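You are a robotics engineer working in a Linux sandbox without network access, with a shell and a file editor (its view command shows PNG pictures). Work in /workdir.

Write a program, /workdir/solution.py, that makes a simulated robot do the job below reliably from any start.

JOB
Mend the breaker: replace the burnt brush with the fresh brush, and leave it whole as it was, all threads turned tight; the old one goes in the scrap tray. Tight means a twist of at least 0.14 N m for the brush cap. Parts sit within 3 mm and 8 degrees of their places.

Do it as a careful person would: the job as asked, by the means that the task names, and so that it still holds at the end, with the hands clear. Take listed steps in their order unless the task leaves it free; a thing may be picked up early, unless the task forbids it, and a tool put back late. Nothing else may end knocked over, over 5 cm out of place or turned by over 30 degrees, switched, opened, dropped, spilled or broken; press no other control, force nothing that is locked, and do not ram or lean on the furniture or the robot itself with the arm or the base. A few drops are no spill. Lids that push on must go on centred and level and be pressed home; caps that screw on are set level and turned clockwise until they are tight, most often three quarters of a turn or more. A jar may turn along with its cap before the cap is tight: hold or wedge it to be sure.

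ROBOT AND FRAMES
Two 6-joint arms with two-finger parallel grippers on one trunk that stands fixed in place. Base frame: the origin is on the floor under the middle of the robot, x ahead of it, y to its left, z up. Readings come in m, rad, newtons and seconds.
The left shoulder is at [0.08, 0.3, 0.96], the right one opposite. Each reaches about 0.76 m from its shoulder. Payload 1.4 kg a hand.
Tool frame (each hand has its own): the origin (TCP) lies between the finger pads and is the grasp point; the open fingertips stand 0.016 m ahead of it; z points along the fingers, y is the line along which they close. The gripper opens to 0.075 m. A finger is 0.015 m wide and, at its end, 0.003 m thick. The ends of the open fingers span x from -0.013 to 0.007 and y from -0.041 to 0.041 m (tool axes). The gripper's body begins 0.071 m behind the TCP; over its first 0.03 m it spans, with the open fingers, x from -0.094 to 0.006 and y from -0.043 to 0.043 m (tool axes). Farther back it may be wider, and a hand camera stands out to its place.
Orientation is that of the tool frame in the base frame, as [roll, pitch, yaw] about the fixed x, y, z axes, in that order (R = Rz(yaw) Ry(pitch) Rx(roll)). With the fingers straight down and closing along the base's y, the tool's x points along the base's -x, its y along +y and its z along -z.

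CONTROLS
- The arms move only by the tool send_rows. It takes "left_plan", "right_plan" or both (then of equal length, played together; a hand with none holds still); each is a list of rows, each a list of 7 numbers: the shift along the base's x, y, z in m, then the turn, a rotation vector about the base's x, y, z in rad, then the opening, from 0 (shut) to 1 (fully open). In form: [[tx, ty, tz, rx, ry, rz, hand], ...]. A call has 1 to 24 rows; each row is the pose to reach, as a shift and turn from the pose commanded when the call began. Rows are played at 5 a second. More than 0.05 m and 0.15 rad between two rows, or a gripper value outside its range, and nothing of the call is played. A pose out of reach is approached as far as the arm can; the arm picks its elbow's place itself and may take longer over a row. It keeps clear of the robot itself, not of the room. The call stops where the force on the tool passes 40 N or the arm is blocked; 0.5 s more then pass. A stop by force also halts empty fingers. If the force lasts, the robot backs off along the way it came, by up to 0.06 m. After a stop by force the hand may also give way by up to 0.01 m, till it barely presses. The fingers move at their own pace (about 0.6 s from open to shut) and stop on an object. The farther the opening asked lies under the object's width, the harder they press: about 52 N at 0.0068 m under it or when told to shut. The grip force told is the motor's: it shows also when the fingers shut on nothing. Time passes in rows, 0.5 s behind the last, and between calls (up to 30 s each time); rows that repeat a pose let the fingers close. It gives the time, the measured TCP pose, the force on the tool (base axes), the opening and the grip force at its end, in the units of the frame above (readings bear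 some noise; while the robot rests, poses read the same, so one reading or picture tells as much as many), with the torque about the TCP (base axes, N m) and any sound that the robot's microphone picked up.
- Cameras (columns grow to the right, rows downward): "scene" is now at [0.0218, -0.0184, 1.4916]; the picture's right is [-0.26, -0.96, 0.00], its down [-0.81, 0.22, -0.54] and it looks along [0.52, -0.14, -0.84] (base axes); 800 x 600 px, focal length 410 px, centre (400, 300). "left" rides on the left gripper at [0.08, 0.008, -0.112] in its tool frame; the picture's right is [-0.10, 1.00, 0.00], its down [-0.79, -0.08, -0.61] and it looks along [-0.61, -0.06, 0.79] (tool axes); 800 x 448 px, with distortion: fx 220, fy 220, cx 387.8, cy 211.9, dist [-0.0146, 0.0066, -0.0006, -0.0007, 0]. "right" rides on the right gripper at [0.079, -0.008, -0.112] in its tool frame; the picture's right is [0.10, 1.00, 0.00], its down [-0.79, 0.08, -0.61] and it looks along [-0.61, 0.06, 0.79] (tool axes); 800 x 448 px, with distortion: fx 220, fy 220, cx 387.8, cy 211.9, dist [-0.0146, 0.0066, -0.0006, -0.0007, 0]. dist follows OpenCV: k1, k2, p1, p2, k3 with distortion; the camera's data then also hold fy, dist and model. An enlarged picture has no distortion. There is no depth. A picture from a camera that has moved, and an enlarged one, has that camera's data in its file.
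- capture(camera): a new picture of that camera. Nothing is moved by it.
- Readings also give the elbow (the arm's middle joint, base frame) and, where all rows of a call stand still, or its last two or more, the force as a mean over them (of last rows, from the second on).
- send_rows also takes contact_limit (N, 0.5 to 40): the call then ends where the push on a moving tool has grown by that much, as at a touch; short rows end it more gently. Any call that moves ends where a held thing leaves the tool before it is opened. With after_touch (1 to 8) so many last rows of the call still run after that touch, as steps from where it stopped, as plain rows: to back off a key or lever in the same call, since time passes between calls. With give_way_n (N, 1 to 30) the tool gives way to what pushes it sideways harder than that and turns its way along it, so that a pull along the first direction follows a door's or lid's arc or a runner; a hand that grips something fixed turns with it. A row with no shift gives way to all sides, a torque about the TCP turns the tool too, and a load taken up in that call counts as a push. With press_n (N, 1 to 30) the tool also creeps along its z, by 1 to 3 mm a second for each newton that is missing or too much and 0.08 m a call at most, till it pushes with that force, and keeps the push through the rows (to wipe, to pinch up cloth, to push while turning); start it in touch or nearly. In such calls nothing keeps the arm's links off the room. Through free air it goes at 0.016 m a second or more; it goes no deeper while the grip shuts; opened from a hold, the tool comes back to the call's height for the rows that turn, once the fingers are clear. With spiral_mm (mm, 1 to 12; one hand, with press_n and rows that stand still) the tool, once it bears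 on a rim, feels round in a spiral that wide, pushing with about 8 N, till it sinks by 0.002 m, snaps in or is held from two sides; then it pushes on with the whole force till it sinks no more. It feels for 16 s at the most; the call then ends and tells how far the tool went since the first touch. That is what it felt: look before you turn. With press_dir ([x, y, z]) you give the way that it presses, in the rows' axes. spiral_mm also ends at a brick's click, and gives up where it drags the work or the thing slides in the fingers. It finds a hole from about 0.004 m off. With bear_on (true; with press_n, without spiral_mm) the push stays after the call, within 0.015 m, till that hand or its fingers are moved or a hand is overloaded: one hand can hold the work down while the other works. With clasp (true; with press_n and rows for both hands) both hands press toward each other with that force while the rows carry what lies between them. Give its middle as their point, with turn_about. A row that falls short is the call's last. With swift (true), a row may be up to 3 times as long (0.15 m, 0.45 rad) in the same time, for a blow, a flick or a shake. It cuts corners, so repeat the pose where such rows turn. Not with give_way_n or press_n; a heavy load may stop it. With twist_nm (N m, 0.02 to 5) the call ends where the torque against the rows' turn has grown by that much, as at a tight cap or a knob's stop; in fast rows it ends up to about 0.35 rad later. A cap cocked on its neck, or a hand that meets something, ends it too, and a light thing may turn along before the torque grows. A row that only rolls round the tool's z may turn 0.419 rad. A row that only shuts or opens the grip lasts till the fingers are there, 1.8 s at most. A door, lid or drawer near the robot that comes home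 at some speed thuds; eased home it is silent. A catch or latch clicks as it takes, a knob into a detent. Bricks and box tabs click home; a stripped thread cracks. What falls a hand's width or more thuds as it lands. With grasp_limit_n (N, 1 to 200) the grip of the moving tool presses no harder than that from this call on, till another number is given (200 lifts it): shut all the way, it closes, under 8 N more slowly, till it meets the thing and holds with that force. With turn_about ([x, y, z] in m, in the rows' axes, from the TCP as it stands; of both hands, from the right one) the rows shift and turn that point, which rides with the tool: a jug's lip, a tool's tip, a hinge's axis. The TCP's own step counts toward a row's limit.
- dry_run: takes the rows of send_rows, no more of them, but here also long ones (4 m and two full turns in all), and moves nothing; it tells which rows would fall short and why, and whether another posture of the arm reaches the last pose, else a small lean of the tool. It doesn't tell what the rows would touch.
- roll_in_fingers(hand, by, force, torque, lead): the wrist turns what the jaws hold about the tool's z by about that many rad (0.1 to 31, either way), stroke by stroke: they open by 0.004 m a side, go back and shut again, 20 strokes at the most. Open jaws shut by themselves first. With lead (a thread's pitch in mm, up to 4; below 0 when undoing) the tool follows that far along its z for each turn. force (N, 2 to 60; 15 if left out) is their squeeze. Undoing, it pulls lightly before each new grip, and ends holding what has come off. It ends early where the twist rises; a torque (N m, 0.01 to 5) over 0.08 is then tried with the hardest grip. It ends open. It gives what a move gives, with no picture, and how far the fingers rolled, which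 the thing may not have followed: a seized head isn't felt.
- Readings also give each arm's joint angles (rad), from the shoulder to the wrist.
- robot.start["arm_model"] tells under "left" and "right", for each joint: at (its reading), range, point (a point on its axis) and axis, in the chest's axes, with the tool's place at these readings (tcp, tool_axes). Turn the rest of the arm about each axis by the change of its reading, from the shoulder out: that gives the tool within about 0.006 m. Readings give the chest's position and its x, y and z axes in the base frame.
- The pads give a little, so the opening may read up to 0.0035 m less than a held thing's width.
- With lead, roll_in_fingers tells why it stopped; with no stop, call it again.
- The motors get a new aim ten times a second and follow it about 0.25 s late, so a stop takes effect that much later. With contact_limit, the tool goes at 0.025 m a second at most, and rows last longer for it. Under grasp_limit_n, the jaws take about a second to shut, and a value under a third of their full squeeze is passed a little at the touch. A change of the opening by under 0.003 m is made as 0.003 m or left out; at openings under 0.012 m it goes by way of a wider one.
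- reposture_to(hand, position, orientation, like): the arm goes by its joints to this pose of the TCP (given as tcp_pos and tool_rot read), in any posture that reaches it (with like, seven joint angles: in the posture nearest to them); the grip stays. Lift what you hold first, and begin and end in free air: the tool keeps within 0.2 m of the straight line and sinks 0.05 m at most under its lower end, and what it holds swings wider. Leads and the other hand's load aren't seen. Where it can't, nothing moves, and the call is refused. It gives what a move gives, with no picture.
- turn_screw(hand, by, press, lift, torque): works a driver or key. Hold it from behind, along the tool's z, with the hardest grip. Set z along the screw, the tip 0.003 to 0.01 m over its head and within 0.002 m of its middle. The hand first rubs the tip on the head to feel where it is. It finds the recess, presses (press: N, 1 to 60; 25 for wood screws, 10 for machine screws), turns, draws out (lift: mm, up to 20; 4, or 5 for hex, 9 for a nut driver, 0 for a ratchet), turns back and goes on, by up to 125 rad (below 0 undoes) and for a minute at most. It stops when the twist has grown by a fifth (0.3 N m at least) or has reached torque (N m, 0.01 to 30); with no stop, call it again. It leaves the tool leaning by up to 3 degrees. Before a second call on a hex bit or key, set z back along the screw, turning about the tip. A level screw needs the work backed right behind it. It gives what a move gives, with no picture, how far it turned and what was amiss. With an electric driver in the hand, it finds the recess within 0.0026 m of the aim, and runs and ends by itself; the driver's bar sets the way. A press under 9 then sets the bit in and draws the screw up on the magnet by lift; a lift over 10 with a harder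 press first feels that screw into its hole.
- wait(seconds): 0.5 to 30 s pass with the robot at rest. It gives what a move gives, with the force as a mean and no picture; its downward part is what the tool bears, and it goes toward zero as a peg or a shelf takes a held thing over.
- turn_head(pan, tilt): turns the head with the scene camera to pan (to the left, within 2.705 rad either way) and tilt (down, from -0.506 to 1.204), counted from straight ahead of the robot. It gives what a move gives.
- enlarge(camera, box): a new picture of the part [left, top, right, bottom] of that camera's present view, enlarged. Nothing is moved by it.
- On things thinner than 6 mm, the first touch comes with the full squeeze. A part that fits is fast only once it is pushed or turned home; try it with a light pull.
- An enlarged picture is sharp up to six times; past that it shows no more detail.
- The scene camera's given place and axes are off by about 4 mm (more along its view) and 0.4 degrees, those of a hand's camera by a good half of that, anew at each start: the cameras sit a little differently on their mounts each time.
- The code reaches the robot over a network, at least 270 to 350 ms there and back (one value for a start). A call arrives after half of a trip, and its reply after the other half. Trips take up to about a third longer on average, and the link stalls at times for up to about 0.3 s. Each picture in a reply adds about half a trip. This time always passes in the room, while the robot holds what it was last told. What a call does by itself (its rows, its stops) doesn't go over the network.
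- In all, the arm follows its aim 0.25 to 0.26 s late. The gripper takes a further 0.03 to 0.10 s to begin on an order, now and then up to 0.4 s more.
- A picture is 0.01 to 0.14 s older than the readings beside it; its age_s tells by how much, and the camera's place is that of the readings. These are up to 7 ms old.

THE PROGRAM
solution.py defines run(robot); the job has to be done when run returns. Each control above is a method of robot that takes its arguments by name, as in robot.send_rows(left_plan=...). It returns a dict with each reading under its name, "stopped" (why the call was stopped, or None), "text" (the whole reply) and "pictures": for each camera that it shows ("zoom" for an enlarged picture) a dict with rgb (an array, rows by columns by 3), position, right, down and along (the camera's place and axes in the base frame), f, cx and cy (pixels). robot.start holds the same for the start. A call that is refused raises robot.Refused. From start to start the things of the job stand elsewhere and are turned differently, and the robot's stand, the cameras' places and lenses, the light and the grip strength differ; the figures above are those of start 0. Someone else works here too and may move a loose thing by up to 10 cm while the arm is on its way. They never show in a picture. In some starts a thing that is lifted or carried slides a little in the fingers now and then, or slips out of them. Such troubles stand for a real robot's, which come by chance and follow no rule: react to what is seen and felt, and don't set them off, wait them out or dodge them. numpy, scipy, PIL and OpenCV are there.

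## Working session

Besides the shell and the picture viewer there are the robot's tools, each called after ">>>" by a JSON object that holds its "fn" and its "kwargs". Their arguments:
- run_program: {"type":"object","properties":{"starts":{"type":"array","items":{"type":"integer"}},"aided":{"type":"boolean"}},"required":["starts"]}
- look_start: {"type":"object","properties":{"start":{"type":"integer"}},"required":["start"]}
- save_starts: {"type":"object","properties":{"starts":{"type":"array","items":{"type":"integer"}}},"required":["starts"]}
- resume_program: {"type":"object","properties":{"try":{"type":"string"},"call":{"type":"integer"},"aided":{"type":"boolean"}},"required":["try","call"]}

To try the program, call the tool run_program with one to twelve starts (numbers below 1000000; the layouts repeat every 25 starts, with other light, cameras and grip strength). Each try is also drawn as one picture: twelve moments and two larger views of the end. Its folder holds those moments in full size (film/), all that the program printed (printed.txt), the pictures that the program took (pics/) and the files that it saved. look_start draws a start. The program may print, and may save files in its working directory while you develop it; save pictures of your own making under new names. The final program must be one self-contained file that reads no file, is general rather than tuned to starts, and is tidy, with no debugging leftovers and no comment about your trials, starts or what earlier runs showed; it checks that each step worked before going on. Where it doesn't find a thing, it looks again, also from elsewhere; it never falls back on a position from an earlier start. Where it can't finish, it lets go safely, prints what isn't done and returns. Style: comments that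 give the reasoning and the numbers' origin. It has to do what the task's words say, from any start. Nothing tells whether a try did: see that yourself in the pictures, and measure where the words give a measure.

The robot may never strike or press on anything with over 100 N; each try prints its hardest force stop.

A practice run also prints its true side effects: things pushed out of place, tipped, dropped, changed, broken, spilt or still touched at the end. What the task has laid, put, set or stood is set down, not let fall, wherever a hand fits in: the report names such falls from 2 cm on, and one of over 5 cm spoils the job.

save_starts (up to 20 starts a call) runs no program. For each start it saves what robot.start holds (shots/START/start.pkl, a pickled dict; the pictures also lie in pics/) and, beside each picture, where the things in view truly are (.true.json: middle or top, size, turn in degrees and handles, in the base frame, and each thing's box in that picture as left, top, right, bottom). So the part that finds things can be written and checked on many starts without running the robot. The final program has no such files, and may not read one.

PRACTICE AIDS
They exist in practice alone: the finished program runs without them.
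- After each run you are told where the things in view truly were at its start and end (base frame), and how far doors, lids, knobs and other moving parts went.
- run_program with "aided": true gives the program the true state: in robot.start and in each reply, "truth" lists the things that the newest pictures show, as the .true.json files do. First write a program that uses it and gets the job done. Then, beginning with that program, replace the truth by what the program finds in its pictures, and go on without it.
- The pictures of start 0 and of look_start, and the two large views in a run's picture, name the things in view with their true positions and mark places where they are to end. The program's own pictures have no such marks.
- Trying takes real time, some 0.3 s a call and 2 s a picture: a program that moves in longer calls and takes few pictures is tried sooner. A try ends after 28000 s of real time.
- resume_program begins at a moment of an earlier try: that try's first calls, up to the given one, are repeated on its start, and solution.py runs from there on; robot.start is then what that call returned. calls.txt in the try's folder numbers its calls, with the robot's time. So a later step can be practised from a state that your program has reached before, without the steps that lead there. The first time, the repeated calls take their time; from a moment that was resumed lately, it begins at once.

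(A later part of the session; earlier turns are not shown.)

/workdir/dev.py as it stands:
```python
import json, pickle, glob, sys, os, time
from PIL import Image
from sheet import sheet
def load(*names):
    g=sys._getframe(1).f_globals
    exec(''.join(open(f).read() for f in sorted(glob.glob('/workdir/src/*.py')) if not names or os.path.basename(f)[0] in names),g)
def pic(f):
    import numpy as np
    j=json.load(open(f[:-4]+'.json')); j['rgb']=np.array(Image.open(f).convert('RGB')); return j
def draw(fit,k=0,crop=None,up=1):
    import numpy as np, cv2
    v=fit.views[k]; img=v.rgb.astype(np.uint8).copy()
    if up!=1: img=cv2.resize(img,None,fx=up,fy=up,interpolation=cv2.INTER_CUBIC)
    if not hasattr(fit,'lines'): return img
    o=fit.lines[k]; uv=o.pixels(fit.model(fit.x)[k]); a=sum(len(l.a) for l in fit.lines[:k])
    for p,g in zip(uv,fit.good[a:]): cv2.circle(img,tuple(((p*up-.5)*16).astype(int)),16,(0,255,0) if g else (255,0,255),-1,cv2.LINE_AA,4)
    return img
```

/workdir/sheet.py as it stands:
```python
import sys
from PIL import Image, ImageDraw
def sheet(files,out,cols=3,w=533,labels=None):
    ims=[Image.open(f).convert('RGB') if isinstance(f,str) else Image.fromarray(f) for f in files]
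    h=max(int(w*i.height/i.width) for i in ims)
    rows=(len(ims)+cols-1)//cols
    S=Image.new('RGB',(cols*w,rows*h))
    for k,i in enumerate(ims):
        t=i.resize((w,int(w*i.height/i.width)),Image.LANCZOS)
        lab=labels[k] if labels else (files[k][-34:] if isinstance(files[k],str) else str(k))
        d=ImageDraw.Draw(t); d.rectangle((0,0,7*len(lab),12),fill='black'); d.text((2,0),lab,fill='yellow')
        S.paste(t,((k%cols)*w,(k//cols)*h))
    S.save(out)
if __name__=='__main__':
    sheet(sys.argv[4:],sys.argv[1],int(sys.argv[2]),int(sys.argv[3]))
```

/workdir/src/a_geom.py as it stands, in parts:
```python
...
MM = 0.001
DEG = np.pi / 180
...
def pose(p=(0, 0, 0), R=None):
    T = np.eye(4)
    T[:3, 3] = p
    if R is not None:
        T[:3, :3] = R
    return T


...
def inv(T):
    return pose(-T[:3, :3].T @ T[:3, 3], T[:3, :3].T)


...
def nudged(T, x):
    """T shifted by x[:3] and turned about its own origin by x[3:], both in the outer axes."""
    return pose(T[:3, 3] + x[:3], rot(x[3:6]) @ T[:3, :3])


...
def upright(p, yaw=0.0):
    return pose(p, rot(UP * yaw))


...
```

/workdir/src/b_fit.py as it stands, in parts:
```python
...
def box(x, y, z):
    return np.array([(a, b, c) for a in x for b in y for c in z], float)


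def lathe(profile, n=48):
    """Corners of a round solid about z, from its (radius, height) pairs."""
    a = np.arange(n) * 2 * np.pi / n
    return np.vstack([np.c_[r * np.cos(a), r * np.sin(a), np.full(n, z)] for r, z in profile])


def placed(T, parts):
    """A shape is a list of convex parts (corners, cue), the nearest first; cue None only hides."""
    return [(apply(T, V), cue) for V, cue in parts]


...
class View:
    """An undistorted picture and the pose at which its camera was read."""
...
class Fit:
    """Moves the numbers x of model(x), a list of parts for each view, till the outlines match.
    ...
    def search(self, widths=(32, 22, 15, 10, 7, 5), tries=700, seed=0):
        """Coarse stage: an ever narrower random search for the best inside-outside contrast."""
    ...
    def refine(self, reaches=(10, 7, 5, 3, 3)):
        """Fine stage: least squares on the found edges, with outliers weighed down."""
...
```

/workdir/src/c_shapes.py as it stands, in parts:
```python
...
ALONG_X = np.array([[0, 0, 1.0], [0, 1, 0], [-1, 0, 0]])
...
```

```bash
cd /workdir && cat fitfing.py fitdims2.py errm.py; ls runs/010_start0 runs/010_start0/pics | head -30; python3 -c "
import pickle
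s=pickle.load(open('shots/0/start.pkl','rb'))
print(s.keys()); print(s['text']); print(s['arm_model'])"; cat shots/0/pics/*scene.true.json | head -150
```

```text
from dev import *; load('a','b','c')
np.set_printoptions(precision=2,suppress=True,linewidth=200)
fing=pickle.load(open('v/fing.pkl','rb')); st=pickle.load(open('shots/0/start.pkl','rb'))
MT={k:inv(pose(st[k+'_tcp_pos'],Rotation.from_euler('xyz',st[k+'_tool_rot']).as_matrix()))@View(st['pictures'][k]).read for k in('left','right')}
P0=dict(t0=.002,t1=.007,z1=-.008,t2=.027,xa=-.002,xb=-.07,yb=.001); names=list(P0); n=len(names)
def fingers(P,w):
    xm=P['xa']+(P['xb']-P['xa'])*(.016-P['z1'])/.076; ym=P['yb']*(.016-P['z1'])/.076
    a=[(.0065,0,.016),(.0065,P['t0'],.016),(P['xa'],0,.016),(P['xa'],P['t0'],.016)]
    b=[(.0065,ym,P['z1']),(.0065,P['t1'],P['z1']),(xm,ym,P['z1']),(xm,P['t1'],P['z1'])]
    c=[(.0065,P['yb'],-.06),(.0065,P['t2'],-.06),(P['xb'],P['yb'],-.06),(P['xb'],P['t2'],-.06)]
    return [((np.array(V)+[0,w/2,0])*[1,s,1],'dark') for V in (a+b,b+c) for s in(1,-1)]
views=[View(f[3]) for f in fing]
def model(x):
    P={k:P0[k]+d for k,d in zip(names,x)}; D=dict(left=x[n:n+3],right=x[n+3:n+6])
    return [placed(inv(pose(D[f[0]])@MT[f[0]]),fingers(P,f[1])) for f in fing]
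x0=np.zeros(n+6); x0[n:n+3]=[-.001,-.002,-.001]
ft=Fit(views,model,[.002,.003,.004,.004,.003,.02,.002]+[.002]*6,x0).refine((20,16,12,10,8,6,5,4,3,3))
print({k:round(float(P0[k]+d),4) for k,d in zip(names,ft.x)},1000*ft.x[n:],ft.share)
sheet([draw(ft,k)[120:] for k in (0,3,5,7)],'v/a.png',2,700)
# holder
fs=['runs/009_start0/pics/%d_zoom.png'%i for i in (418,426,434,441)]; pre=[None]+['runs/009_start0/pics/%d_zoom.png'%i for i in (425,433,440)]
S=upright([.393,.055,.74],-81*DEG); ST=placed(S,MOTOR)+placed(S@pose([.14,.02,.003]),BRUSH)+placed(S@pose([.14,.02,0]),BLOCK)
Q0=dict(hr=.0125,hz=.122,h0=.111,sx=.0093,sy=.0058,bz=.124,bt=.136,bw=.0085,bh=.005,r1=.0222,r2=.027,z2=.106); names=list(Q0); n=len(names)
def holder(Q): return [(box([-Q['bw'],Q['bw']],[-Q['bh'],Q['bh']],[Q['bz'],Q['bt']]),'dark'),(box([-Q['sx'],Q['sx']],[-Q['sy'],Q['sy']],[Q['hz']]),'dark'),(lathe([(Q['hr'],Q['h0']),(Q['hr'],Q['hz'])]),'brass'),(lathe([(Q['r1'],Q['h0'])]),'bright'),(lathe([(Q['r2'],Q['z2'])]),'bright')]
views=[];cams=[];idx=[]
for i,(f,p) in enumerate(zip(fs,pre)):
    v=View(pic(p or f)); piv=v.read@pose([0,0,.14 if i else 0]); rel=inv(piv)@v.read
    x0=np.array([-.004,-.015,.008,-3*DEG,-5.5*DEG,3*DEG]) if i else np.zeros(6)
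    ft=Fit([v],lambda x:[placed(inv(nudged(nudged(piv,x0),x)@rel),ST)],[.005]*3+[(1.5 if i else .4)*DEG]*3).search((15,10,7,5)).refine(); cams.append(nudged(nudged(piv,x0),ft.x)@rel)
    views.append(View(pic(f))); idx.append(i)
    if p: views.append(v); idx.append(i)
def model(x):
    Q={k:Q0[k]+d for k,d in zip(names,x)}; D=x[n:].reshape(-1,6); parts=placed(S,holder(Q))+ST
    return [placed(inv(nudged(cams[i],D[i])),parts) for i in idx]
ft=Fit(views,model,[.001]*n+([.002]*3+[.5*DEG]*3)*4).refine((20,16,12,10,8,6,5,4,3,3))
print({k:round(float(Q0[k]+d),4) for k,d in zip(names,ft.x)},ft.share)
sheet([draw(ft,0)[100:548]]+[draw(ft,k) for k in (1,3,5)],'v/b.png',2,700)
from dev import *; load('a','b')
np.set_printoptions(precision=4,suppress=True,linewidth=200)
P0=dict(Lx=-.0864,Lw=.0312,Lh=.0156,Lz=.1052,Bx=-.0486,Bw=.0923,Bh=.0635,Bz=.012,Kw=.0268,Kh=.0224,Kz=.0133,r=.046,zc=.057,x1=.034,x2=.044,r2=.036,fr=.050,f0=-.150,f1=-.137,cr=.0255,cr2=.0225,cz=.142,cr0=.0255,c0=.106,Ky=.02,hw=.0085,hh=.005,hz=.036,ht=.047)
ALONG=np.array([[0,0,1.],[0,1,0],[-1,0,0]])
def lx(profile,zc): return lathe(profile)@ALONG.T+[0,0,zc]
def station(P):
    return [(lathe([(P['cr0'],P['c0']),(P['cr'],P['cz']),(P['cr2'],.146)]),'red'),
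      (box([P['Lx']-P['Lw'],P['Lx']+P['Lw']],[-P['Lh'],P['Lh']],[P['Lz']]),'white'),
      (lx([(P['r'],-.13),(P['r'],-.129)],P['zc']),None),
      (lx([(P['r'],-.13),(P['r'],P['x1']),(P['r2'],P['x2'])],P['zc']),'teal'),
      (lx([(P['fr'],P['f0']),(P['fr'],P['f1'])],P['zc']),'white'),
      (box([P['Bx']-P['Bw'],P['Bx']+P['Bw']],[-P['Bh'],P['Bh']],[0,P['Bz']]),'wood'),
      (box([.14-P['hw'],.14+P['hw']],[P['Ky']-P['hh'],P['Ky']+P['hh']],[P['hz'],P['ht']]),'brass'),
      (box([.14-P['Kw'],.14+P['Kw']],[P['Ky']-P['Kh'],P['Ky']+P['Kh']],[0,P['Kz']]),'wood')]
S=upright([.393,.055,.74],-81*DEG)
fs=sorted(glob.glob('runs/005_start0/pics/*zoom.png'))
views=[View(pic(f)) for f in fs]; cams=pickle.load(open('v/cams.pkl','rb'))
for f in sorted(glob.glob('runs/005_start0/pics/0[0-9][0-9]_[lr]*.png'))[2:]:
    n=int(f.split('/')[-1][:3]); k=[i for i,g in enumerate(fs) if int(g.split('/')[-1][:3])==n+1][0]
    views.append(View(pic(f))); cams.append(k)
cams[0]=views[0].read; cams[1]=0
names=list(P0); nP=len(names)
def model(x):
    parts=placed(S,station({k:P0[k]+d for k,d in zip(names,x)})); D=x[nP:].reshape(-1,6)
    out=[]
    for i,c in enumerate(cams):
        j=c if isinstance(c,int) else i
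        out.append(placed(inv(nudged(cams[j],D[j])),parts))
    return out
sp=np.r_[[.003]*nP,np.tile([.005]*3+[2*DEG]*3,10)]; sp[nP+3:nP+6]=.4*DEG
ft=Fit(views,model,sp)
ft.refine((20,16,12,10,8,6,5,4,3,3))
print({k:round(float(P0[k]+d),4) for k,d in zip(names,ft.x)}); print((1000*ft.spread_left[:nP]).round(2),ft.share)
for i in range(10):
    c=nudged(cams[i],ft.x[nP:].reshape(-1,6)[i]); pv=pose([0,0,.14 if i>1 else 0]); g=gap(views[i].read@pv,c@pv); print(i,1000*g[:3],g[3:]/DEG)
sheet([draw(ft,0)[76:524]]+[draw(ft,k) for k in (2,4,5,6,8)],'v/a.png',2,700)
from dev import *; load('a','b','c')
from kin import Arm
from scipy.optimize import least_squares
np.set_printoptions(precision=2,suppress=True,linewidth=200)
S=upright([.393,.055,.74],-81*DEG)
parts=placed(S@pose([0,0,.106]),COVER)+placed(S,MOTOR)+placed(S@pose([.14,.02,.003]),BRUSH)+placed(S@pose([.14,.02,0]),BLOCK)
out=pickle.load(open('runs/005_start0/out.pkl','rb')); st=pickle.load(open('shots/0/start.pkl','rb'))
D={'left':[],'right':[]}
for i,(tag,r) in enumerate(out):
    if tag not in D: continue
    rd,c=r; vs=[View(c['pictures'][tag]),View(out[i+1][1]['pictures']['zoom'])]
    T=pose(rd[tag+'_tcp_pos'],Rotation.from_euler('xyz',rd[tag+'_tool_rot']).as_matrix()); M=inv(T)@vs[0].read
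    f0=Fit(vs[:1],lambda x:[placed(inv(nudged(T,x)@M),parts)],[.012]*3+[4*DEG]*3).search((16,11,8,5,4)).refine()
    ft=Fit(vs,lambda x:[placed(inv(nudged(T,x)@M),parts)]*2,[.012]*3+[4*DEG]*3,f0.x).refine()
    print(tag,1000*ft.x[:3],ft.x[3:]/DEG,round(ft.share,2),'| full only',1000*(f0.x-ft.x)[:3],(f0.x-ft.x)[3:]/DEG,round(f0.share,2),'mount',1000*M[:3,3])
    D[tag].append((np.array(rd[tag+'_joint angles'])[[0,1,3,4,5,6]],T,nudged(T,ft.x)))
for k,d in D.items():
    a=Arm(st,k)
    for q,T,_ in d: g=gap(pose(*a.fk(q)),T); print('  fk vs read',1000*g[:3],g[3:]/DEG)
    def res(x):
        r=[]
        for q,T,Tt in d:
            P=nudged(T,gap(pose(*a.fk(q)),pose(*a.fk(q+x[:6]))))@pose(x[6:9])
            r+=list(gap(P,Tt)/([MM]*3+[.3*DEG]*3))
        return np.r_[r,x[:6]/.05,x[6:9]/.002]
    s=least_squares(res,np.zeros(9)); print(k,s.x[:6]/DEG,1000*s.x[6:]); print(s.fun[:-9].reshape(-1,6)*[1,1,1,.3,.3,.3])
runs/010_start0:
cal.pkl
calls.txt
film
film.png
pics
printed.txt
solution.py

runs/010_start0/pics:
442_zoom.json
442_zoom.png
446_left.json
446_left.png
447_zoom.json
447_zoom.png
449_left.json
449_left.png
450_zoom.json
450_zoom.png
452_left.json
452_left.png
453_zoom.json
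453_zoom.png
456_left.json
456_left.png
457_zoom.json
457_zoom.png
459_left.json
459_left.png
dict_keys(['stopped', 'text', 'clock', 'left_tcp_pos', 'left_tool_rot', 'left_wrist_force', 'left_wrist_torque', 'left_gripper_width', 'left_finger_force', 'left_joint angles', 'left_elbow', 'right_tcp_pos', 'right_tool_rot', 'right_wrist_force', 'right_wrist_torque', 'right_gripper_width', 'right_finger_force', 'right_joint angles', 'right_elbow', 'chest position', 'chest axes', 'head pan, tilt', 'pictures', 'arm_model'])
clock: 0.0
left_tcp_pos: [0.3927, 0.2967, 0.8884]
left_tool_rot: [-3.131, -0.016, 3.128]
left_wrist_force: [-0.8, 0.0, -0.3]
left_wrist_torque: [0.02, 0.0, 0.01]
left_gripper_width: 0.075
left_finger_force: 0.0
left_joint angles: [0.007, 0.463, 0.0, 1.623, 1.072, 1.56, -0.007]
left_elbow: [0.1979, 0.2991, 1.1961]
right_tcp_pos: [0.3925, -0.303, 0.8852]
right_tool_rot: [-3.135, -0.014, -3.14]
right_wrist_force: [0.1, 0.3, -0.4]
right_wrist_torque: [0.0, -0.01, -0.02]
right_gripper_width: 0.075
right_finger_force: 0.0
right_joint angles: [-0.005, 0.463, 0.0, 1.635, 1.058, 1.578, -0.007]
right_elbow: [0.1982, -0.3011, 1.196]
chest position: [0.0, 0.0001, 0.9599]
chest axes: [[1.0, 0.0, 0.0], [0.0, 1.0, 0.0], [0.0, 0.0, 1.0]]
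head pan, tilt: [-0.267, 1.0]
{'left': {'at': [0.00628, 0.46251, 0.0, 1.62316, 1.07233, 1.5612, -0.00785], 'range': [[-2.58309, 3.01942], [-1.53589, 2.05949], [0.0, 0.0], [0.03491, 3.05433], [-1.53589, 1.53589], [0.03491, 3.10669], [-2.05949, 2.05949]], 'point': [[0.06, 0.3, -0.0409], [0.08, 0.2998, 0.0], [0.08, 0.2998, 0.0], [0.1978, 0.2991, 0.2363], [0.4406, 0.2976, 0.1678], [0.4789, 0.2973, 0.0932], [0.4388, 0.2973, 0.0586]], 'axis': [[0.0, 0.0, -1.0], [0.0064, 1.0, 0.0], [0.0, 0.0, 0.0], [0.0064, 1.0, 0.0], [0.0064, 1.0, 0.0], [0.9998, -0.0064, -0.0163], [0.0164, 0.0095, 0.9998]], 'slides': [False, False, False, False, False, False, False], 'tcp': [0.3927, 0.2966, -0.0717], 'tool_axes': [[-0.9998, 0.0141, 0.0162], [0.014, 0.9999, -0.0097], [-0.0164, -0.0095, -0.9998]]}, 'right': {'at': [-0.00471, 0.46321, 0.0, 1.63468, 1.05767, 1.57778, -0.00716], 'range': [[-2.58309, 3.01942], [-1.53589, 2.05949], [0.0, 0.0], [0.03491, 3.05433], [-1.53589, 1.53589], [0.03491, 3.10669], [-2.05949, 2.05949]], 'point': [[0.06, -0.3, -0.0409], [0.08, -0.3001, 0.0], [0.08, -0.3001, 0.0], [0.198, -0.3006, 0.2362], [0.4399, -0.3017, 0.1648], [0.4783, -0.3019, 0.0903], [0.4384, -0.302, 0.0555]], 'axis': [[0.0, 0.0, 1.0], [0.0047, 1.0, 0.0], [0.0, 0.0, 0.0], [0.0047, 1.0, 0.0], [0.0047, 1.0, 0.0], [-0.9999, 0.0047, 0.0139], [-0.014, -0.0069, -0.9999]], 'slides': [False, False, False, False, False, False, False], 'tcp': [0.3925, -0.303, -0.0748], 'tool_axes': [[-0.9999, -0.0025, 0.014], [-0.0026, 1.0, -0.0069], [-0.014, -0.0069, -0.9999]]}}
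{"time_s": 0.0, "things": [{"name": "fresh brush", "centre": [0.435, -0.08, 0.765], "size": [0.017, 0.01, 0.044], "yaw": -81.0, "tilt": 0, "foot_top_z": [0.743, 0.787], "box": [369, 313, 379, 327]}, {"name": "brush cover", "centre": [0.393, 0.055, 0.866], "size": [0.051, 0.051, 0.04], "yaw": -81.0, "tilt": 0, "foot_top_z": [0.846, 0.886], "box": [284, 313, 318, 349]}, {"name": "scrap", "top": [0.288, -0.063, 0.744], "size": [0.104, 0.084], "yaw": -75.0}, {"name": "red tray", "centre": [0.276, 0.376, 0.758], "size": [0.216, 0.3, 0.036], "yaw": -81.0, "tilt": 0, "foot_top_z": [0.74, 0.776], "box": [56, 363, 213, 534]}, {"name": "scrap tray", "centre": [0.288, -0.063, 0.754], "size": [0.11, 0.09, 0.028], "yaw": -75.0, "tilt": 0, "foot_top_z": [0.74, 0.768], "box": [348, 358, 420, 428]}, {"name": "brush leaflet", "centre": [0.622, 0.11, 0.873], "size": [0.42, 0.193, 0.265], "yaw": -85.0, "tilt": 0, "foot_top_z": [0.74, 1.005], "box": [104, 140, 376, 340]}]}
```

View /workdir/start0/pics/000_scene.png

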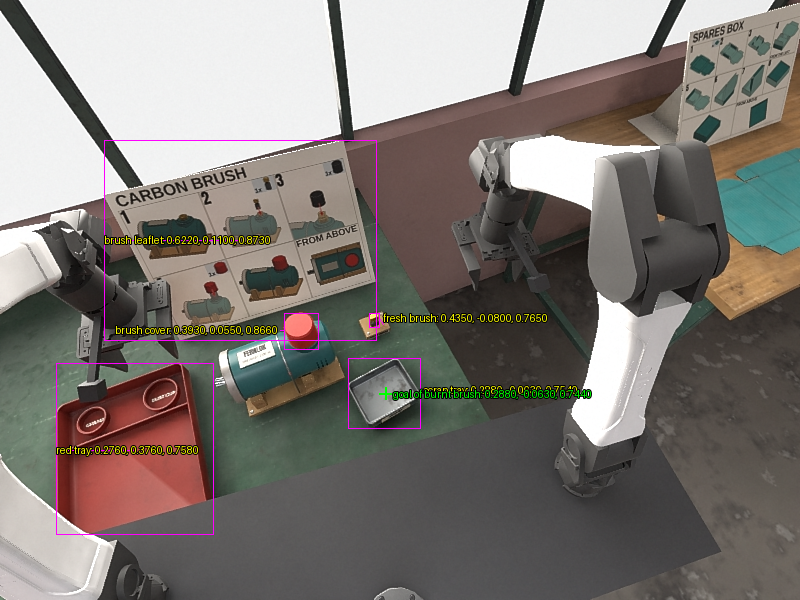

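```bash
cd /workdir && cat > conv.py <<'E'
import pickle,numpy as np
from sheet import sheet
out,fing=pickle.load(open('runs/010_start0/cal.pkl','rb'))
print(len(out)); print(out[0][3].keys(), out[0][3]['rgb'].shape,out[0][4]['rgb'].shape, out[0][4]['f'])
sheet([out[i][4]['rgb'] for i in (0,3,7,11,27,40,44,50,66)],'v/a.png',3,533)
E
python3 conv.py
```

```text
76
dict_keys(['position', 'right', 'down', 'along', 'f', 'cx', 'cy', 'fy', 'dist', 'model', 'age_s', 'rgb']) (448, 800, 3) (448, 800, 3) 437.1
```

View /workdir/v/a.png

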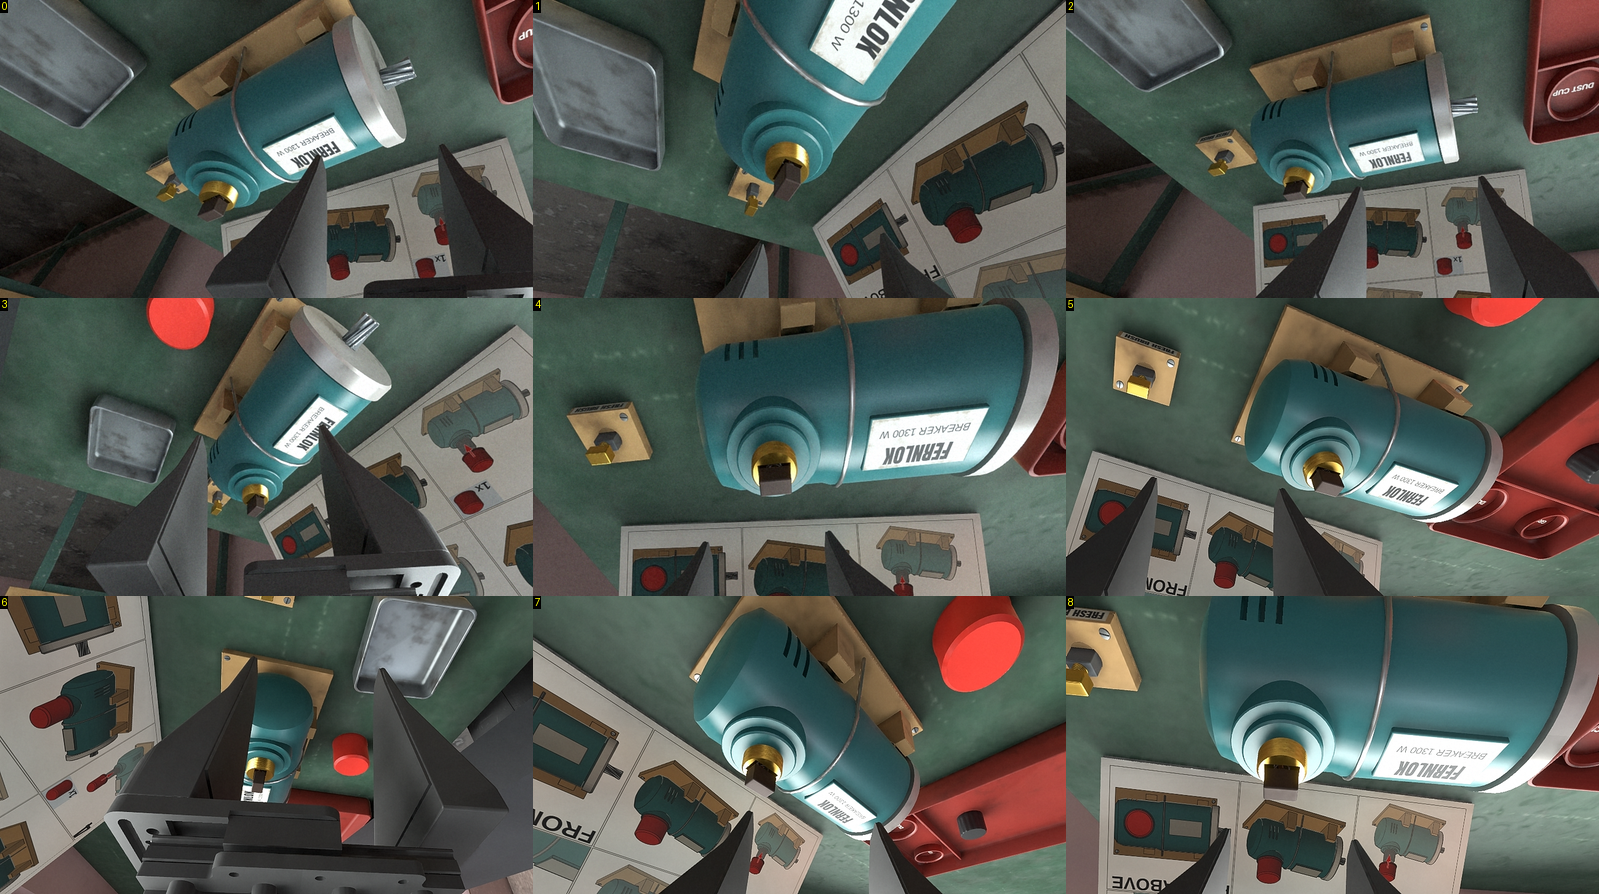

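```bash
cd /workdir && cat > conv.py <<'E'
import pickle,numpy as np,os
out,fing=pickle.load(open('runs/010_start0/cal.pkl','rb'))
os.makedirs('v/cal',exist_ok=True)
for i,o in enumerate(out): pickle.dump(o,open(f'v/cal/{i:02d}.pkl','wb'))
E
python3 conv.py; cat > fit3.py <<'E'
from dev import *; load('a','b','c')
np.set_printoptions(precision=2,suppress=True,linewidth=200)
st=pickle.load(open('shots/0/start.pkl','rb'))
def rd(r,k): return pose(r[k+'_tcp_pos'],Rotation.from_euler('xyz',r[k+'_tool_rot']).as_matrix())
MT={k:inv(rd(st,k))@View(st['pictures'][k]).read for k in('left','right')}
S=upright([.393,.055,.74],-81*DEG)
def fingers(w):
    a=box([-.005,.0065],[0,.0028],[.016]); b=box([-.03,.0065],[0,.0077],[-.0114]); c=box([-.073,.0065],[0,.0278],[-.06])
    return [((V+[0,w/2,0])*[1,s,1],None) for V in (np.r_[a,b],np.r_[b,c]) for s in(1,-1)]+[(box([-.094,.006],[-.06,.06],[-.11,-.062]),None)]
P0=dict(Lx0=-.1151,Lx1=-.055,Lh=.0151,Lz=.1046,Bx0=-.14,Bx1=.044,Bh=.062,Bz=.009,Kw=.026,Kh=.022,Kz=.0135,r0=.046,zc=.0578,xa=-.04,r1=.044,r2=.041,x2=.034,r3=.031,x3=.044,fr=.0485,f0=-.1458,f1=-.139,
  hw=.0084,hh=.0049,hz=.035,ht=.0467,Hr=.013,Hz=.1215,H0=.112,sr=.0217,sz=.111,br=.0275,bz=.106,uw=.0085,uh=.005,uz=.124,ut=.136)
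def lx(profile,zc): return lathe(profile)@ALONG_X.T+[0,0,zc]
def station(P):
    return [(box([-P['uw'],P['uw']],[-P['uh'],P['uh']],[.12,P['ut']]),None),
      (lathe([(P['Hr'],P['H0']),(P['Hr'],P['Hz'])]),'brass'),
      (lathe([(P['sr'],P['sz'])]),'bright'),(lathe([(P['br'],P['bz'])]),'bright'),
      (box([P['Lx0'],P['Lx1']],[-P['Lh'],P['Lh']],[P['Lz']]),'white'),
      (lx([(P['r0'],-.137),(P['r0'],-.128)],P['zc']),None),
      (lx([(P['r0'],-.13),(P['r0'],P['xa']),(P['r1'],0.01),(P['r2'],P['x2']),(P['r3'],P['x3'])],P['zc']),'teal'),
      (lx([(P['fr'],P['f0']),(P['fr'],P['f1'])],P['zc']),'white'),
      (box([P['Bx0'],P['Bx1']],[-P['Bh'],P['Bh']],[0,P['Bz']]),'wood'),
      (box([.14-P['hw'],.14+P['hw']],[.02-P['hh'],.02+P['hh']],[P['hz'],P['ht']]),'brass'),
      (box([.14-.0085,.14+.0085],[.015,.025],[0.01,.035]),None),
      (box([.14-P['Kw'],.14+P['Kw']],[.02-P['Kh'],.02+P['Kh']],[0,P['Kz']]),'wood')]
E0={'left':np.array([-3,-15.4,4.9,-2.5,-6,2.9])*([MM]*3+[DEG]*3),'right':np.array([2,6,3,1,-4,-1.5])*([MM]*3+[DEG]*3)}
def one(i,P,x0=None):
    k,tag,r,a,b=pickle.load(open(f'v/cal/{i:02d}.pkl','rb')); vs=[View(a),View(b)]; T=rd(r,k); M=MT[k]; parts=placed(S,station(P)); F=placed(inv(M),fingers(r[k+'_gripper_width']))
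    mod=lambda x:[F+placed(inv(nudged(T,E0[k]+x)@M),parts)]*2
    sp=[.012]*3+[3*DEG]*3
    if x0 is None: x0=Fit(vs[:1],lambda x:mod(x)[:1],sp).search((16,11,8,5,4)).refine().x
    ft=Fit(vs,mod,sp,x0).refine()
    return k,r,T,ft,F,vs
if __name__=='__main__':
    res=[]
    for i in range(76):
        k,r,T,ft,F,vs=one(i,P0); e=E0[k]+ft.x; res.append((k,e,ft.share,ft.count))
        print(i,k,1000*e[:3],e[3:]/DEG,round(ft.share,2),ft.count)
    pickle.dump(res,open('v/res.pkl','wb'))
E
time python3 fit3.py
```

```text
0 left [-1.05 -8.54  5.15] [-1.45 -5.84  3.34] 0.85 503
1 left [ -2.88 -10.55   2.24] [-1.81 -5.91  3.28] 0.86 376
2 left [ -1.6  -13.19   5.13] [-2.5  -5.75  3.31] 0.79 722
3 left [ -7.15 -12.77  11.99] [-2.56 -4.33  3.19] 0.78 428
4 left [-4.78 -4.8   8.9 ] [-0.84 -4.8   2.64] 0.84 405
5 left [ -5.35 -12.89  11.33] [-3.   -4.47  3.51] 0.83 490
6 left [ -3.08 -12.16   4.04] [-2.01 -5.74  2.92] 0.83 569
7 left [ -0.22 -12.33   7.79] [-2.56 -5.59  3.43] 0.86 509
8 left [ -5.42 -18.06   8.12] [-3.94 -4.73  3.3 ] 0.83 482
9 left [ -5.43 -18.53  11.16] [-4.32 -5.29  2.91] 0.83 504
10 left [ -4.8  -17.79  10.2 ] [-4.44 -4.93  3.3 ] 0.83 588
11 left [ -6.05 -12.17   6.48] [-2.17 -5.11  3.09] 0.86 402
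12 left [ -5.18 -20.9    6.65] [-4.73 -4.92  3.28] 0.85 547
13 left [ -5.27 -17.21   8.81] [-3.72 -5.51  2.88] 0.83 642
14 left [ -1.38 -15.13   5.23] [-2.53 -6.05  2.82] 0.83 603
15 left [ -3.45 -18.56   6.01] [-3.73 -5.25  3.19] 0.85 456
16 left [-5.23 -9.08  7.11] [-1.44 -5.1   2.93] 0.88 430
17 left [ -4.53 -19.4    5.01] [-3.93 -4.96  3.2 ] 0.8 529
18 left [ -5.37 -18.24   9.7 ] [-3.92 -5.42  2.86] 0.82 612
19 left [ -3.42 -14.32   8.29] [-2.56 -5.42  3.15] 0.83 596
20 left [ -5.99 -16.61   7.8 ] [-3.37 -4.34  3.6 ] 0.86 542
21 left [ -4.73 -17.73   8.5 ] [-4.54 -5.1   3.36] 0.77 667
22 left [-3.62 -7.61  8.53] [-1.44 -5.49  3.1 ] 0.86 445
23 left [ -7.3  -17.03  12.96] [-4.31 -3.93  3.4 ] 0.82 498
24 left [ -1.53 -19.94  10.78] [-3.9  -6.03  3.07] 0.81 622
25 left [-2.39 -8.87  9.28] [-1.69 -5.8   3.13] 0.85 468
26 left [ -3.51 -16.35   6.76] [-3.1  -5.61  3.03] 0.77 680
27 left [ -3.55 -16.2    6.36] [-3.   -5.52  3.02] 0.78 689
28 left [ -1.9  -14.9    5.69] [-2.79 -5.57  3.29] 0.78 720
29 left [ -1.89 -14.94   6.12] [-2.85 -5.62  3.33] 0.79 718
30 left [ -3.24 -16.09   6.09] [-2.88 -5.61  3.05] 0.79 717
31 left [ -3.06 -16.16   6.08] [-2.8  -5.68  3.06] 0.79 712
32 left [ -2.24 -14.47   6.46] [-2.94 -5.62  3.27] 0.8 713
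33 left [ -2.19 -14.54   6.44] [-2.98 -5.62  3.35] 0.8 717
34 left [ -2.4  -14.76   6.4 ] [-2.92 -5.55  3.32] 0.8 691
35 left [ -2.49 -15.1    6.27] [-3.03 -5.56  3.29] 0.79 676
36 left [ -2.14 -15.28   6.72] [-2.98 -5.54  3.26] 0.8 690
37 left [ -2.44 -15.36   6.67] [-3.06 -5.57  3.25] 0.79 693
38 right [-1.19 13.05  2.8 ] [ 0.92 -4.   -1.81] 0.83 334
39 right [-0.2  11.63  7.31] [ 1.22 -3.73 -1.73] 0.83 450
40 right [2.25 9.52 0.48] [ 1.55 -4.23 -1.71] 0.83 667
41 right [-2.09 10.96  1.15] [ 2.78 -3.57 -1.27] 0.82 452
42 right [2.34 7.79 4.72] [ 0.26 -4.25 -1.62] 0.81 229
43 right [-0.25 11.53 -0.99] [ 2.45 -3.81 -1.46] 0.82 445
44 right [-4.   13.6   3.58] [-0.16 -4.   -1.04] 0.85 251
45 right [0.45 9.88 6.49] [ 2.79 -3.76 -1.53] 0.84 609
46 right [ 1.02 11.13  1.82] [ 1.7  -4.13 -1.3 ] 0.84 303
47 right [0.57 9.78 4.51] [ 1.62 -3.97 -1.64] 0.82 379
48 right [1.98 8.92 1.23] [ 0.23 -4.6  -1.27] 0.84 194
49 right [-0.37  8.12  4.03] [-0.24 -4.14 -1.65] 0.87 229
50 right [-1.49 14.36  5.94] [ 2.51 -3.25 -1.79] 0.76 465
51 right [2.12 8.58 3.3 ] [ 1.18 -4.21 -1.55] 0.83 297
52 right [2.66 8.63 2.93] [ 1.76 -3.99 -1.62] 0.83 440
53 right [-1.02 13.98 -1.69] [ 2.46 -3.77 -1.65] 0.86 490
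54 right [ 0.63  9.85 -0.6 ] [ 0.52 -4.79 -1.39] 0.85 190
55 right [0.68 9.98 4.27] [ 2.23 -3.83 -1.7 ] 0.85 631
56 right [2.52 5.86 6.59] [ 0.83 -4.33 -1.71] 0.83 458
57 right [ 2.45 12.37  2.82] [ 1.97 -3.86 -1.8 ] 0.86 436
58 right [-1.17 15.28  2.62] [ 1.67 -3.76 -1.32] 0.78 373
59 right [-3.74 12.2   3.03] [ 0.16 -4.22 -1.46] 0.8 215
60 right [-1.15 15.19 -1.  ] [ 2.42 -3.67 -1.52] 0.87 367
61 right [-1.   14.98  1.07] [ 1.74 -3.76 -1.52] 0.82 398
62 right [ 0.1  10.59  4.93] [ 2.32 -3.85 -1.42] 0.82 662
63 right [ 0.53 13.38  3.26] [ 1.87 -3.55 -1.95] 0.83 426
64 right [-2.18 12.28  7.11] [ 2.87 -3.38 -1.36] 0.79 547
65 right [-2.28 12.07  6.97] [ 2.79 -3.38 -1.36] 0.81 554
66 right [-0.35 10.78  5.78] [ 2.69 -3.56 -1.59] 0.72 529
67 right [-0.85 10.09  5.08] [ 2.65 -3.33 -1.59] 0.7 571
68 right [-0.75 10.93  6.72] [ 2.94 -3.33 -1.59] 0.8 548
69 right [-0.73 11.09  6.71] [ 2.91 -3.37 -1.57] 0.79 552
70 right [-2.69 12.47  5.66] [ 2.76 -3.41 -1.3 ] 0.69 574
71 right [-2.44 12.48  5.93] [ 2.81 -3.43 -1.37] 0.7 563
72 right [-2.57 12.5   6.72] [ 2.91 -3.71 -1.32] 0.68 549
73 right [-2.42 12.47  6.15] [ 2.83 -3.44 -1.3 ] 0.75 576
74 right [-2.59 11.87  5.25] [ 2.7  -3.35 -1.39] 0.71 568
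75 right [-2.41 12.34  6.47] [ 2.77 -3.49 -1.37] 0.69 565
real	0m12.555s
user	0m12.376s
sys	0m0.497s
```

```bash
cd /workdir && cat > fit4.py <<'E'
from fit3 import *
res=pickle.load(open('v/res.pkl','rb'))
ids=[0,1,2,3,5,7,8,10,13,21,24,26,28,38,40,41,43,45,50,52,53,55,62,64,66]
names=list(P0); n=len(names); data=[]
for i in ids:
    k,tag,r,a,b=pickle.load(open(f'v/cal/{i:02d}.pkl','rb')); data.append((View(b),nudged(rd(r,k),res[i][1]),MT[k],placed(inv(MT[k]),fingers(r[k+'_gripper_width']))))
def model(x):
    parts=placed(S,station({k:P0[k]+d for k,d in zip(names,x)})); D=x[n:].reshape(-1,6)
    return [F+placed(inv(nudged(T,d)@M),parts) for (v,T,M,F),d in zip(data,D)]
sp=np.r_[[.002]*n,np.tile([.003]*3+[1*DEG]*3,len(ids))]
for k in('ht','bz'): sp[names.index(k)]=1e-5
for k in('xa','x2'): sp[names.index(k)]=.008
ft=Fit([d[0] for d in data],model,sp).refine((10,8,6,5,4,3,3))
print({k:round(float(P0[k]+d),4) for k,d in zip(names,ft.x)}); print((1000*ft.spread_left[:n]).round(2),ft.share)
o=0; agg={}
for l in ft.lines:
    for p in set(l.part): 
        m=l.part==p; agg.setdefault(p-5,[]).extend(zip(ft.good[o:o+len(m)][m],ft.left[o:o+len(m)][m]))
    o+=len(l.a)
for p,v in sorted(agg.items()): v=np.array(v); print(p,len(v),v[:,0].mean().round(2),np.median(abs(v[:,1])).round(2))
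sheet([draw(ft,k) for k in (0,11,14,24)],'v/a.png',2,800)
E
time python3 fit4.py
```

```text
{'Lx0': -0.1152, 'Lx1': -0.0548, 'Lh': 0.0152, 'Lz': 0.1048, 'Bx0': -0.1393, 'Bx1': 0.0437, 'Bh': 0.062, 'Bz': 0.0095, 'Kw': 0.026, 'Kh': 0.0221, 'Kz': 0.0133, 'r0': 0.0461, 'zc': 0.0579, 'xa': -0.054, 'r1': 0.0435, 'r2': 0.041, 'x2': 0.0373, 'r3': 0.03, 'x3': 0.044, 'fr': 0.049, 'f0': -0.1447, 'f1': -0.1367, 'hw': 0.0081, 'hh': 0.0047, 'hz': 0.0344, 'ht': 0.0467, 'Hr': 0.013, 'Hz': 0.1208, 'H0': 0.1117, 'sr': 0.0212, 'sz': 0.1093, 'br': 0.0275, 'bz': 0.106, 'uw': 0.0085, 'uh': 0.005, 'uz': 0.124, 'ut': 0.136}
[0.19 0.09 0.03 0.07 0.28 0.08 0.1  0.28 0.06 0.07 0.22 0.06 0.09 1.8  0.08 0.13 0.14 0.2  0.07 0.09 0.21 1.   0.08 0.08 0.21 0.01 0.05 0.37 0.1  0.05 0.09 0.04 0.01 2.   2.   2.   2.  ] 0.8682464454976303
1 617 0.93 0.13
2 933 0.73 0.54
3 1348 0.89 0.15
4 1853 0.95 0.17
6 2860 0.79 0.42
7 1225 0.88 0.27
8 1258 0.86 0.11
9 442 0.92 0.25
11 1069 0.96 0.1
real	0m6.522s
user	0m7.750s
sys	0m0.308s
```

View /workdir/v/a.png

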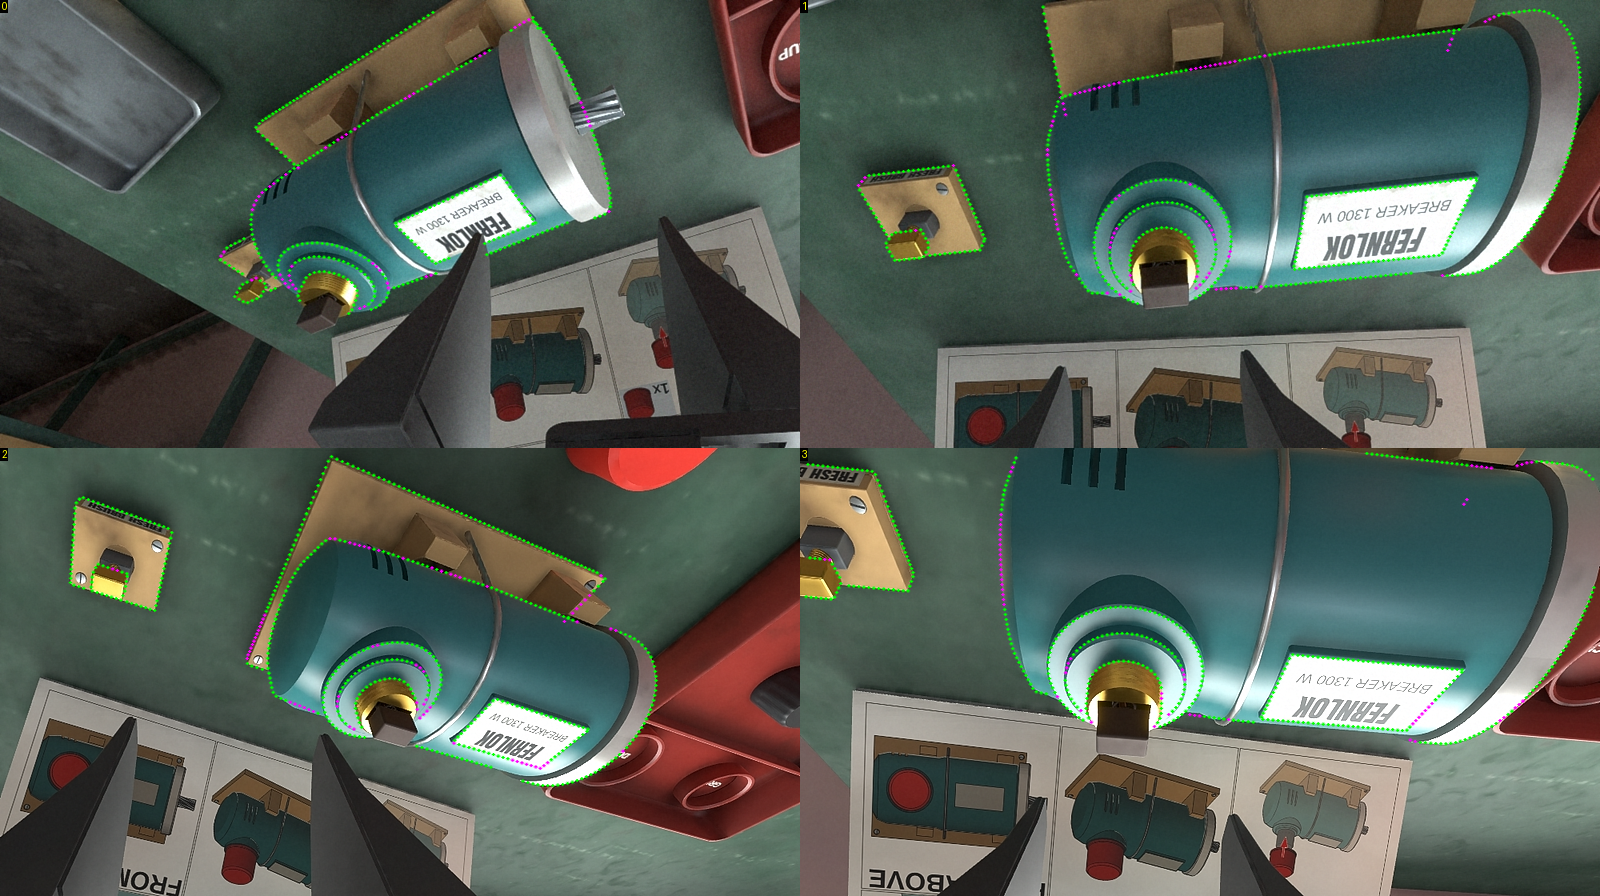

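```bash
cd /workdir && python3 - <<'E'
s=open('fit3.py').read()
s=s.replace("""      (lx([(P['r0'],-.13),(P['r0'],P['xa']),(P['r1'],0.01),(P['r2'],P['x2']),(P['r3'],P['x3'])],P['zc']),'teal'),""",
"""      (lx([(P['r0'],-.13),(P['r0'],P['xa']),(P['r1'],-.03),(P['r2'],P['x2']),(P['r3'],P['x3'])],P['zc']),'teal'),""")
open('fit3.py','w').write(s)
E
cat > crop.py <<'E'
import pickle,numpy as np,cv2
from sheet import sheet
a=pickle.load(open('v/cal/66.pkl','rb'))[4]['rgb']; b=pickle.load(open('v/cal/38.pkl','rb'))[4]['rgb'];c=pickle.load(open('v/cal/27.pkl','rb'))[4]['rgb']
sheet([a[150:400,180:630],c[20:340,200:776]],'v/a.png',1,1300)
E
python3 crop.py
```

```text
(no output)
```

View /workdir/v/a.png

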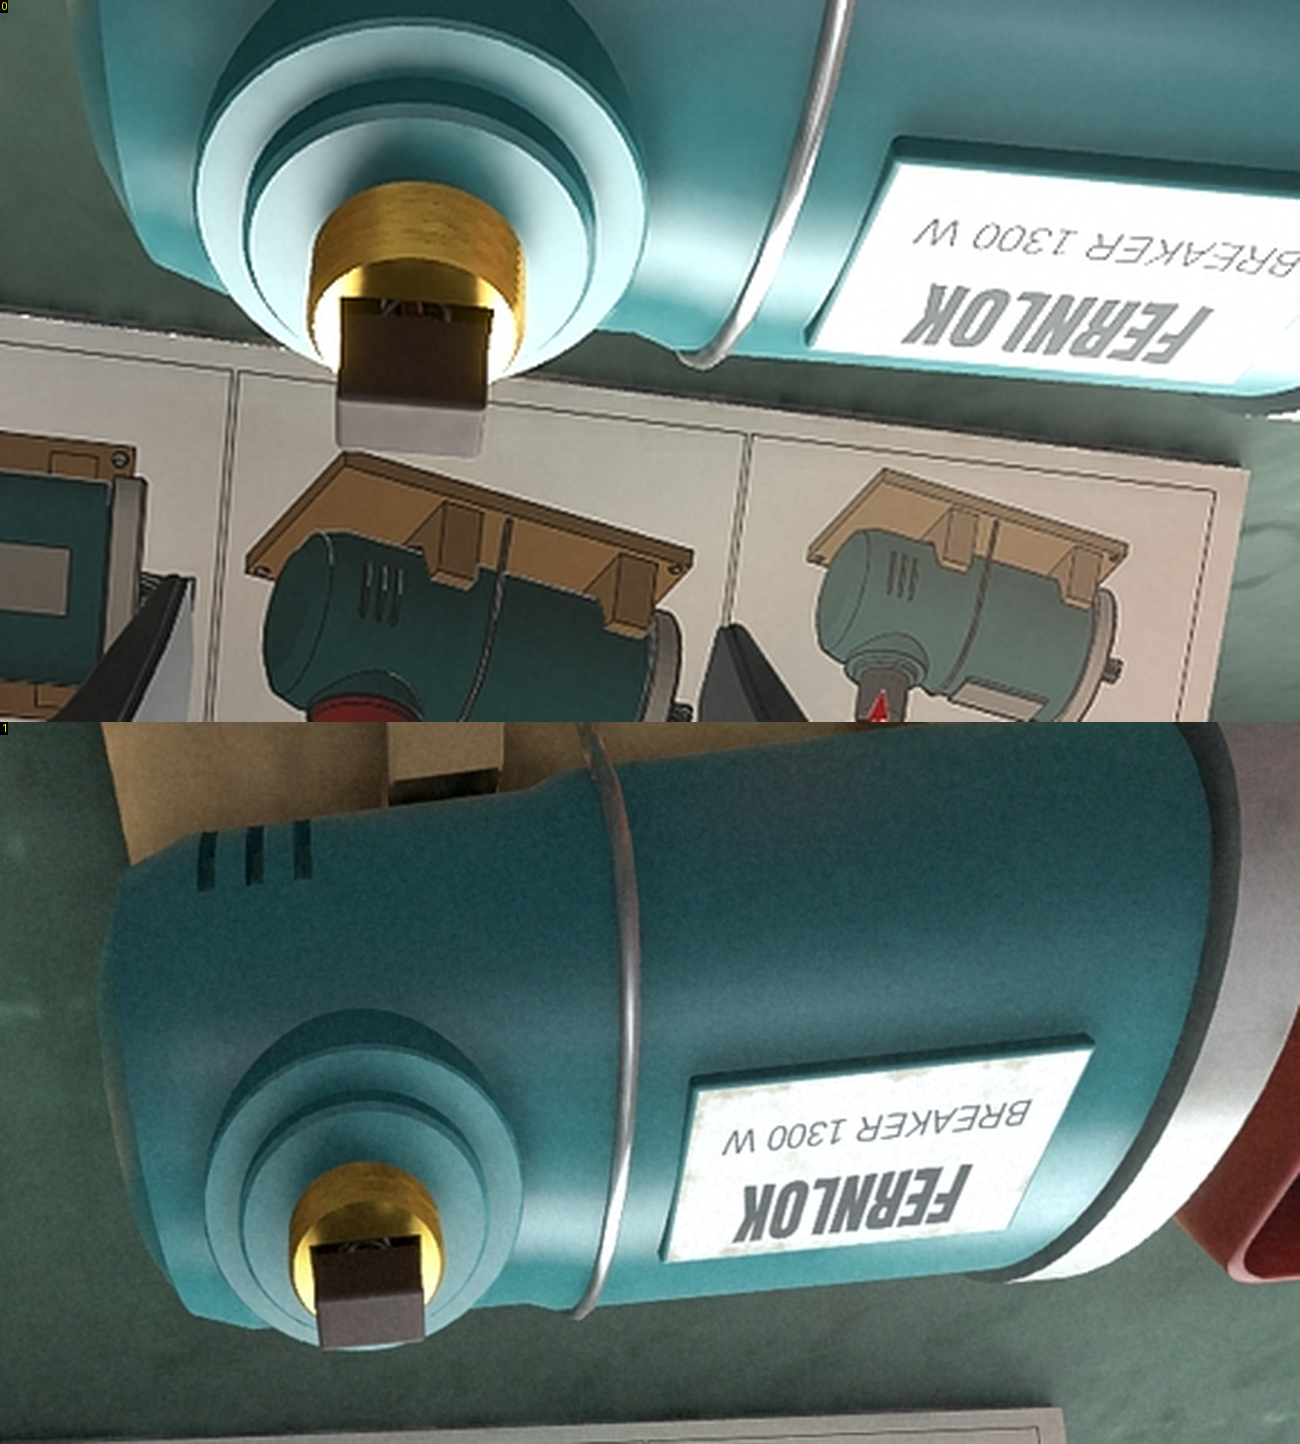

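```bash
cd /workdir && python3 - <<'E'
s=open('fit3.py').read()
s=s.replace("""      (lx([(P['r0'],-.13),(P['r0'],P['xa']),(P['r1'],-.03),(P['r2'],P['x2']),(P['r3'],P['x3'])],P['zc']),'teal'),""",
"""      (lx([(.046,-.044),(.046,-.03)],P['zc']),None),
      (lx([(P['r0'],-.13),(P['r0'],-.04)],P['zc']),'teal'),
      (lx([(P['r1'],-.034),(P['r1'],P['xa']),(P['r2'],P['x2']),(P['r3'],P['x3'])],P['zc']),'teal'),""")
s=s.replace("xa=-.04,r1=.044,r2=.041,x2=.034,r3=.031,x3=.044","xa=.028,r1=.043,r2=.037,x2=.04,r3=.02,x3=.044").replace("sr=.0217,sz=.111","sr=.0202,sz=.111").replace("Hz=.1215,H0=.112","Hz=.121,H0=.111")
open('fit3.py','w').write(s)
s=open('fit4.py').read()
s=s.replace("for k in('xa','x2'): sp[names.index(k)]=.008","for k in('xa','x2','r3'): sp[names.index(k)]=.005")
open('fit4.py','w').write(s)
E
python3 fit4.py
```

```text
{'Lx0': -0.1152, 'Lx1': -0.0548, 'Lh': 0.0152, 'Lz': 0.1049, 'Bx0': -0.1393, 'Bx1': 0.0437, 'Bh': 0.062, 'Bz': 0.0096, 'Kw': 0.026, 'Kh': 0.0221, 'Kz': 0.0134, 'r0': 0.046, 'zc': 0.0581, 'xa': 0.0256, 'r1': 0.044, 'r2': 0.04, 'x2': 0.038, 'r3': 0.0299, 'x3': 0.044, 'fr': 0.049, 'f0': -0.1446, 'f1': -0.1369, 'hw': 0.0081, 'hh': 0.0047, 'hz': 0.0345, 'ht': 0.0467, 'Hr': 0.013, 'Hz': 0.1209, 'H0': 0.1117, 'sr': 0.0206, 'sz': 0.1109, 'br': 0.0275, 'bz': 0.106, 'uw': 0.0085, 'uh': 0.005, 'uz': 0.124, 'ut': 0.136}
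[0.19 0.09 0.03 0.07 0.28 0.08 0.09 0.28 0.06 0.07 0.22 0.06 0.09 0.39 0.06 0.13 0.14 0.21 0.07 0.09 0.21 1.01 0.08 0.07 0.21 0.01 0.05 0.37 0.11 0.04 0.08 0.04 0.01 2.   2.   2.   2.  ] 0.8932125885411997
1 618 0.92 0.16
2 904 0.7 0.17
3 1325 0.91 0.15
4 1852 0.94 0.18
7 1031 0.94 0.18
8 1438 0.87 0.28
9 1225 0.88 0.27
10 1250 0.87 0.1
11 443 0.92 0.24
13 1067 0.96 0.1
```

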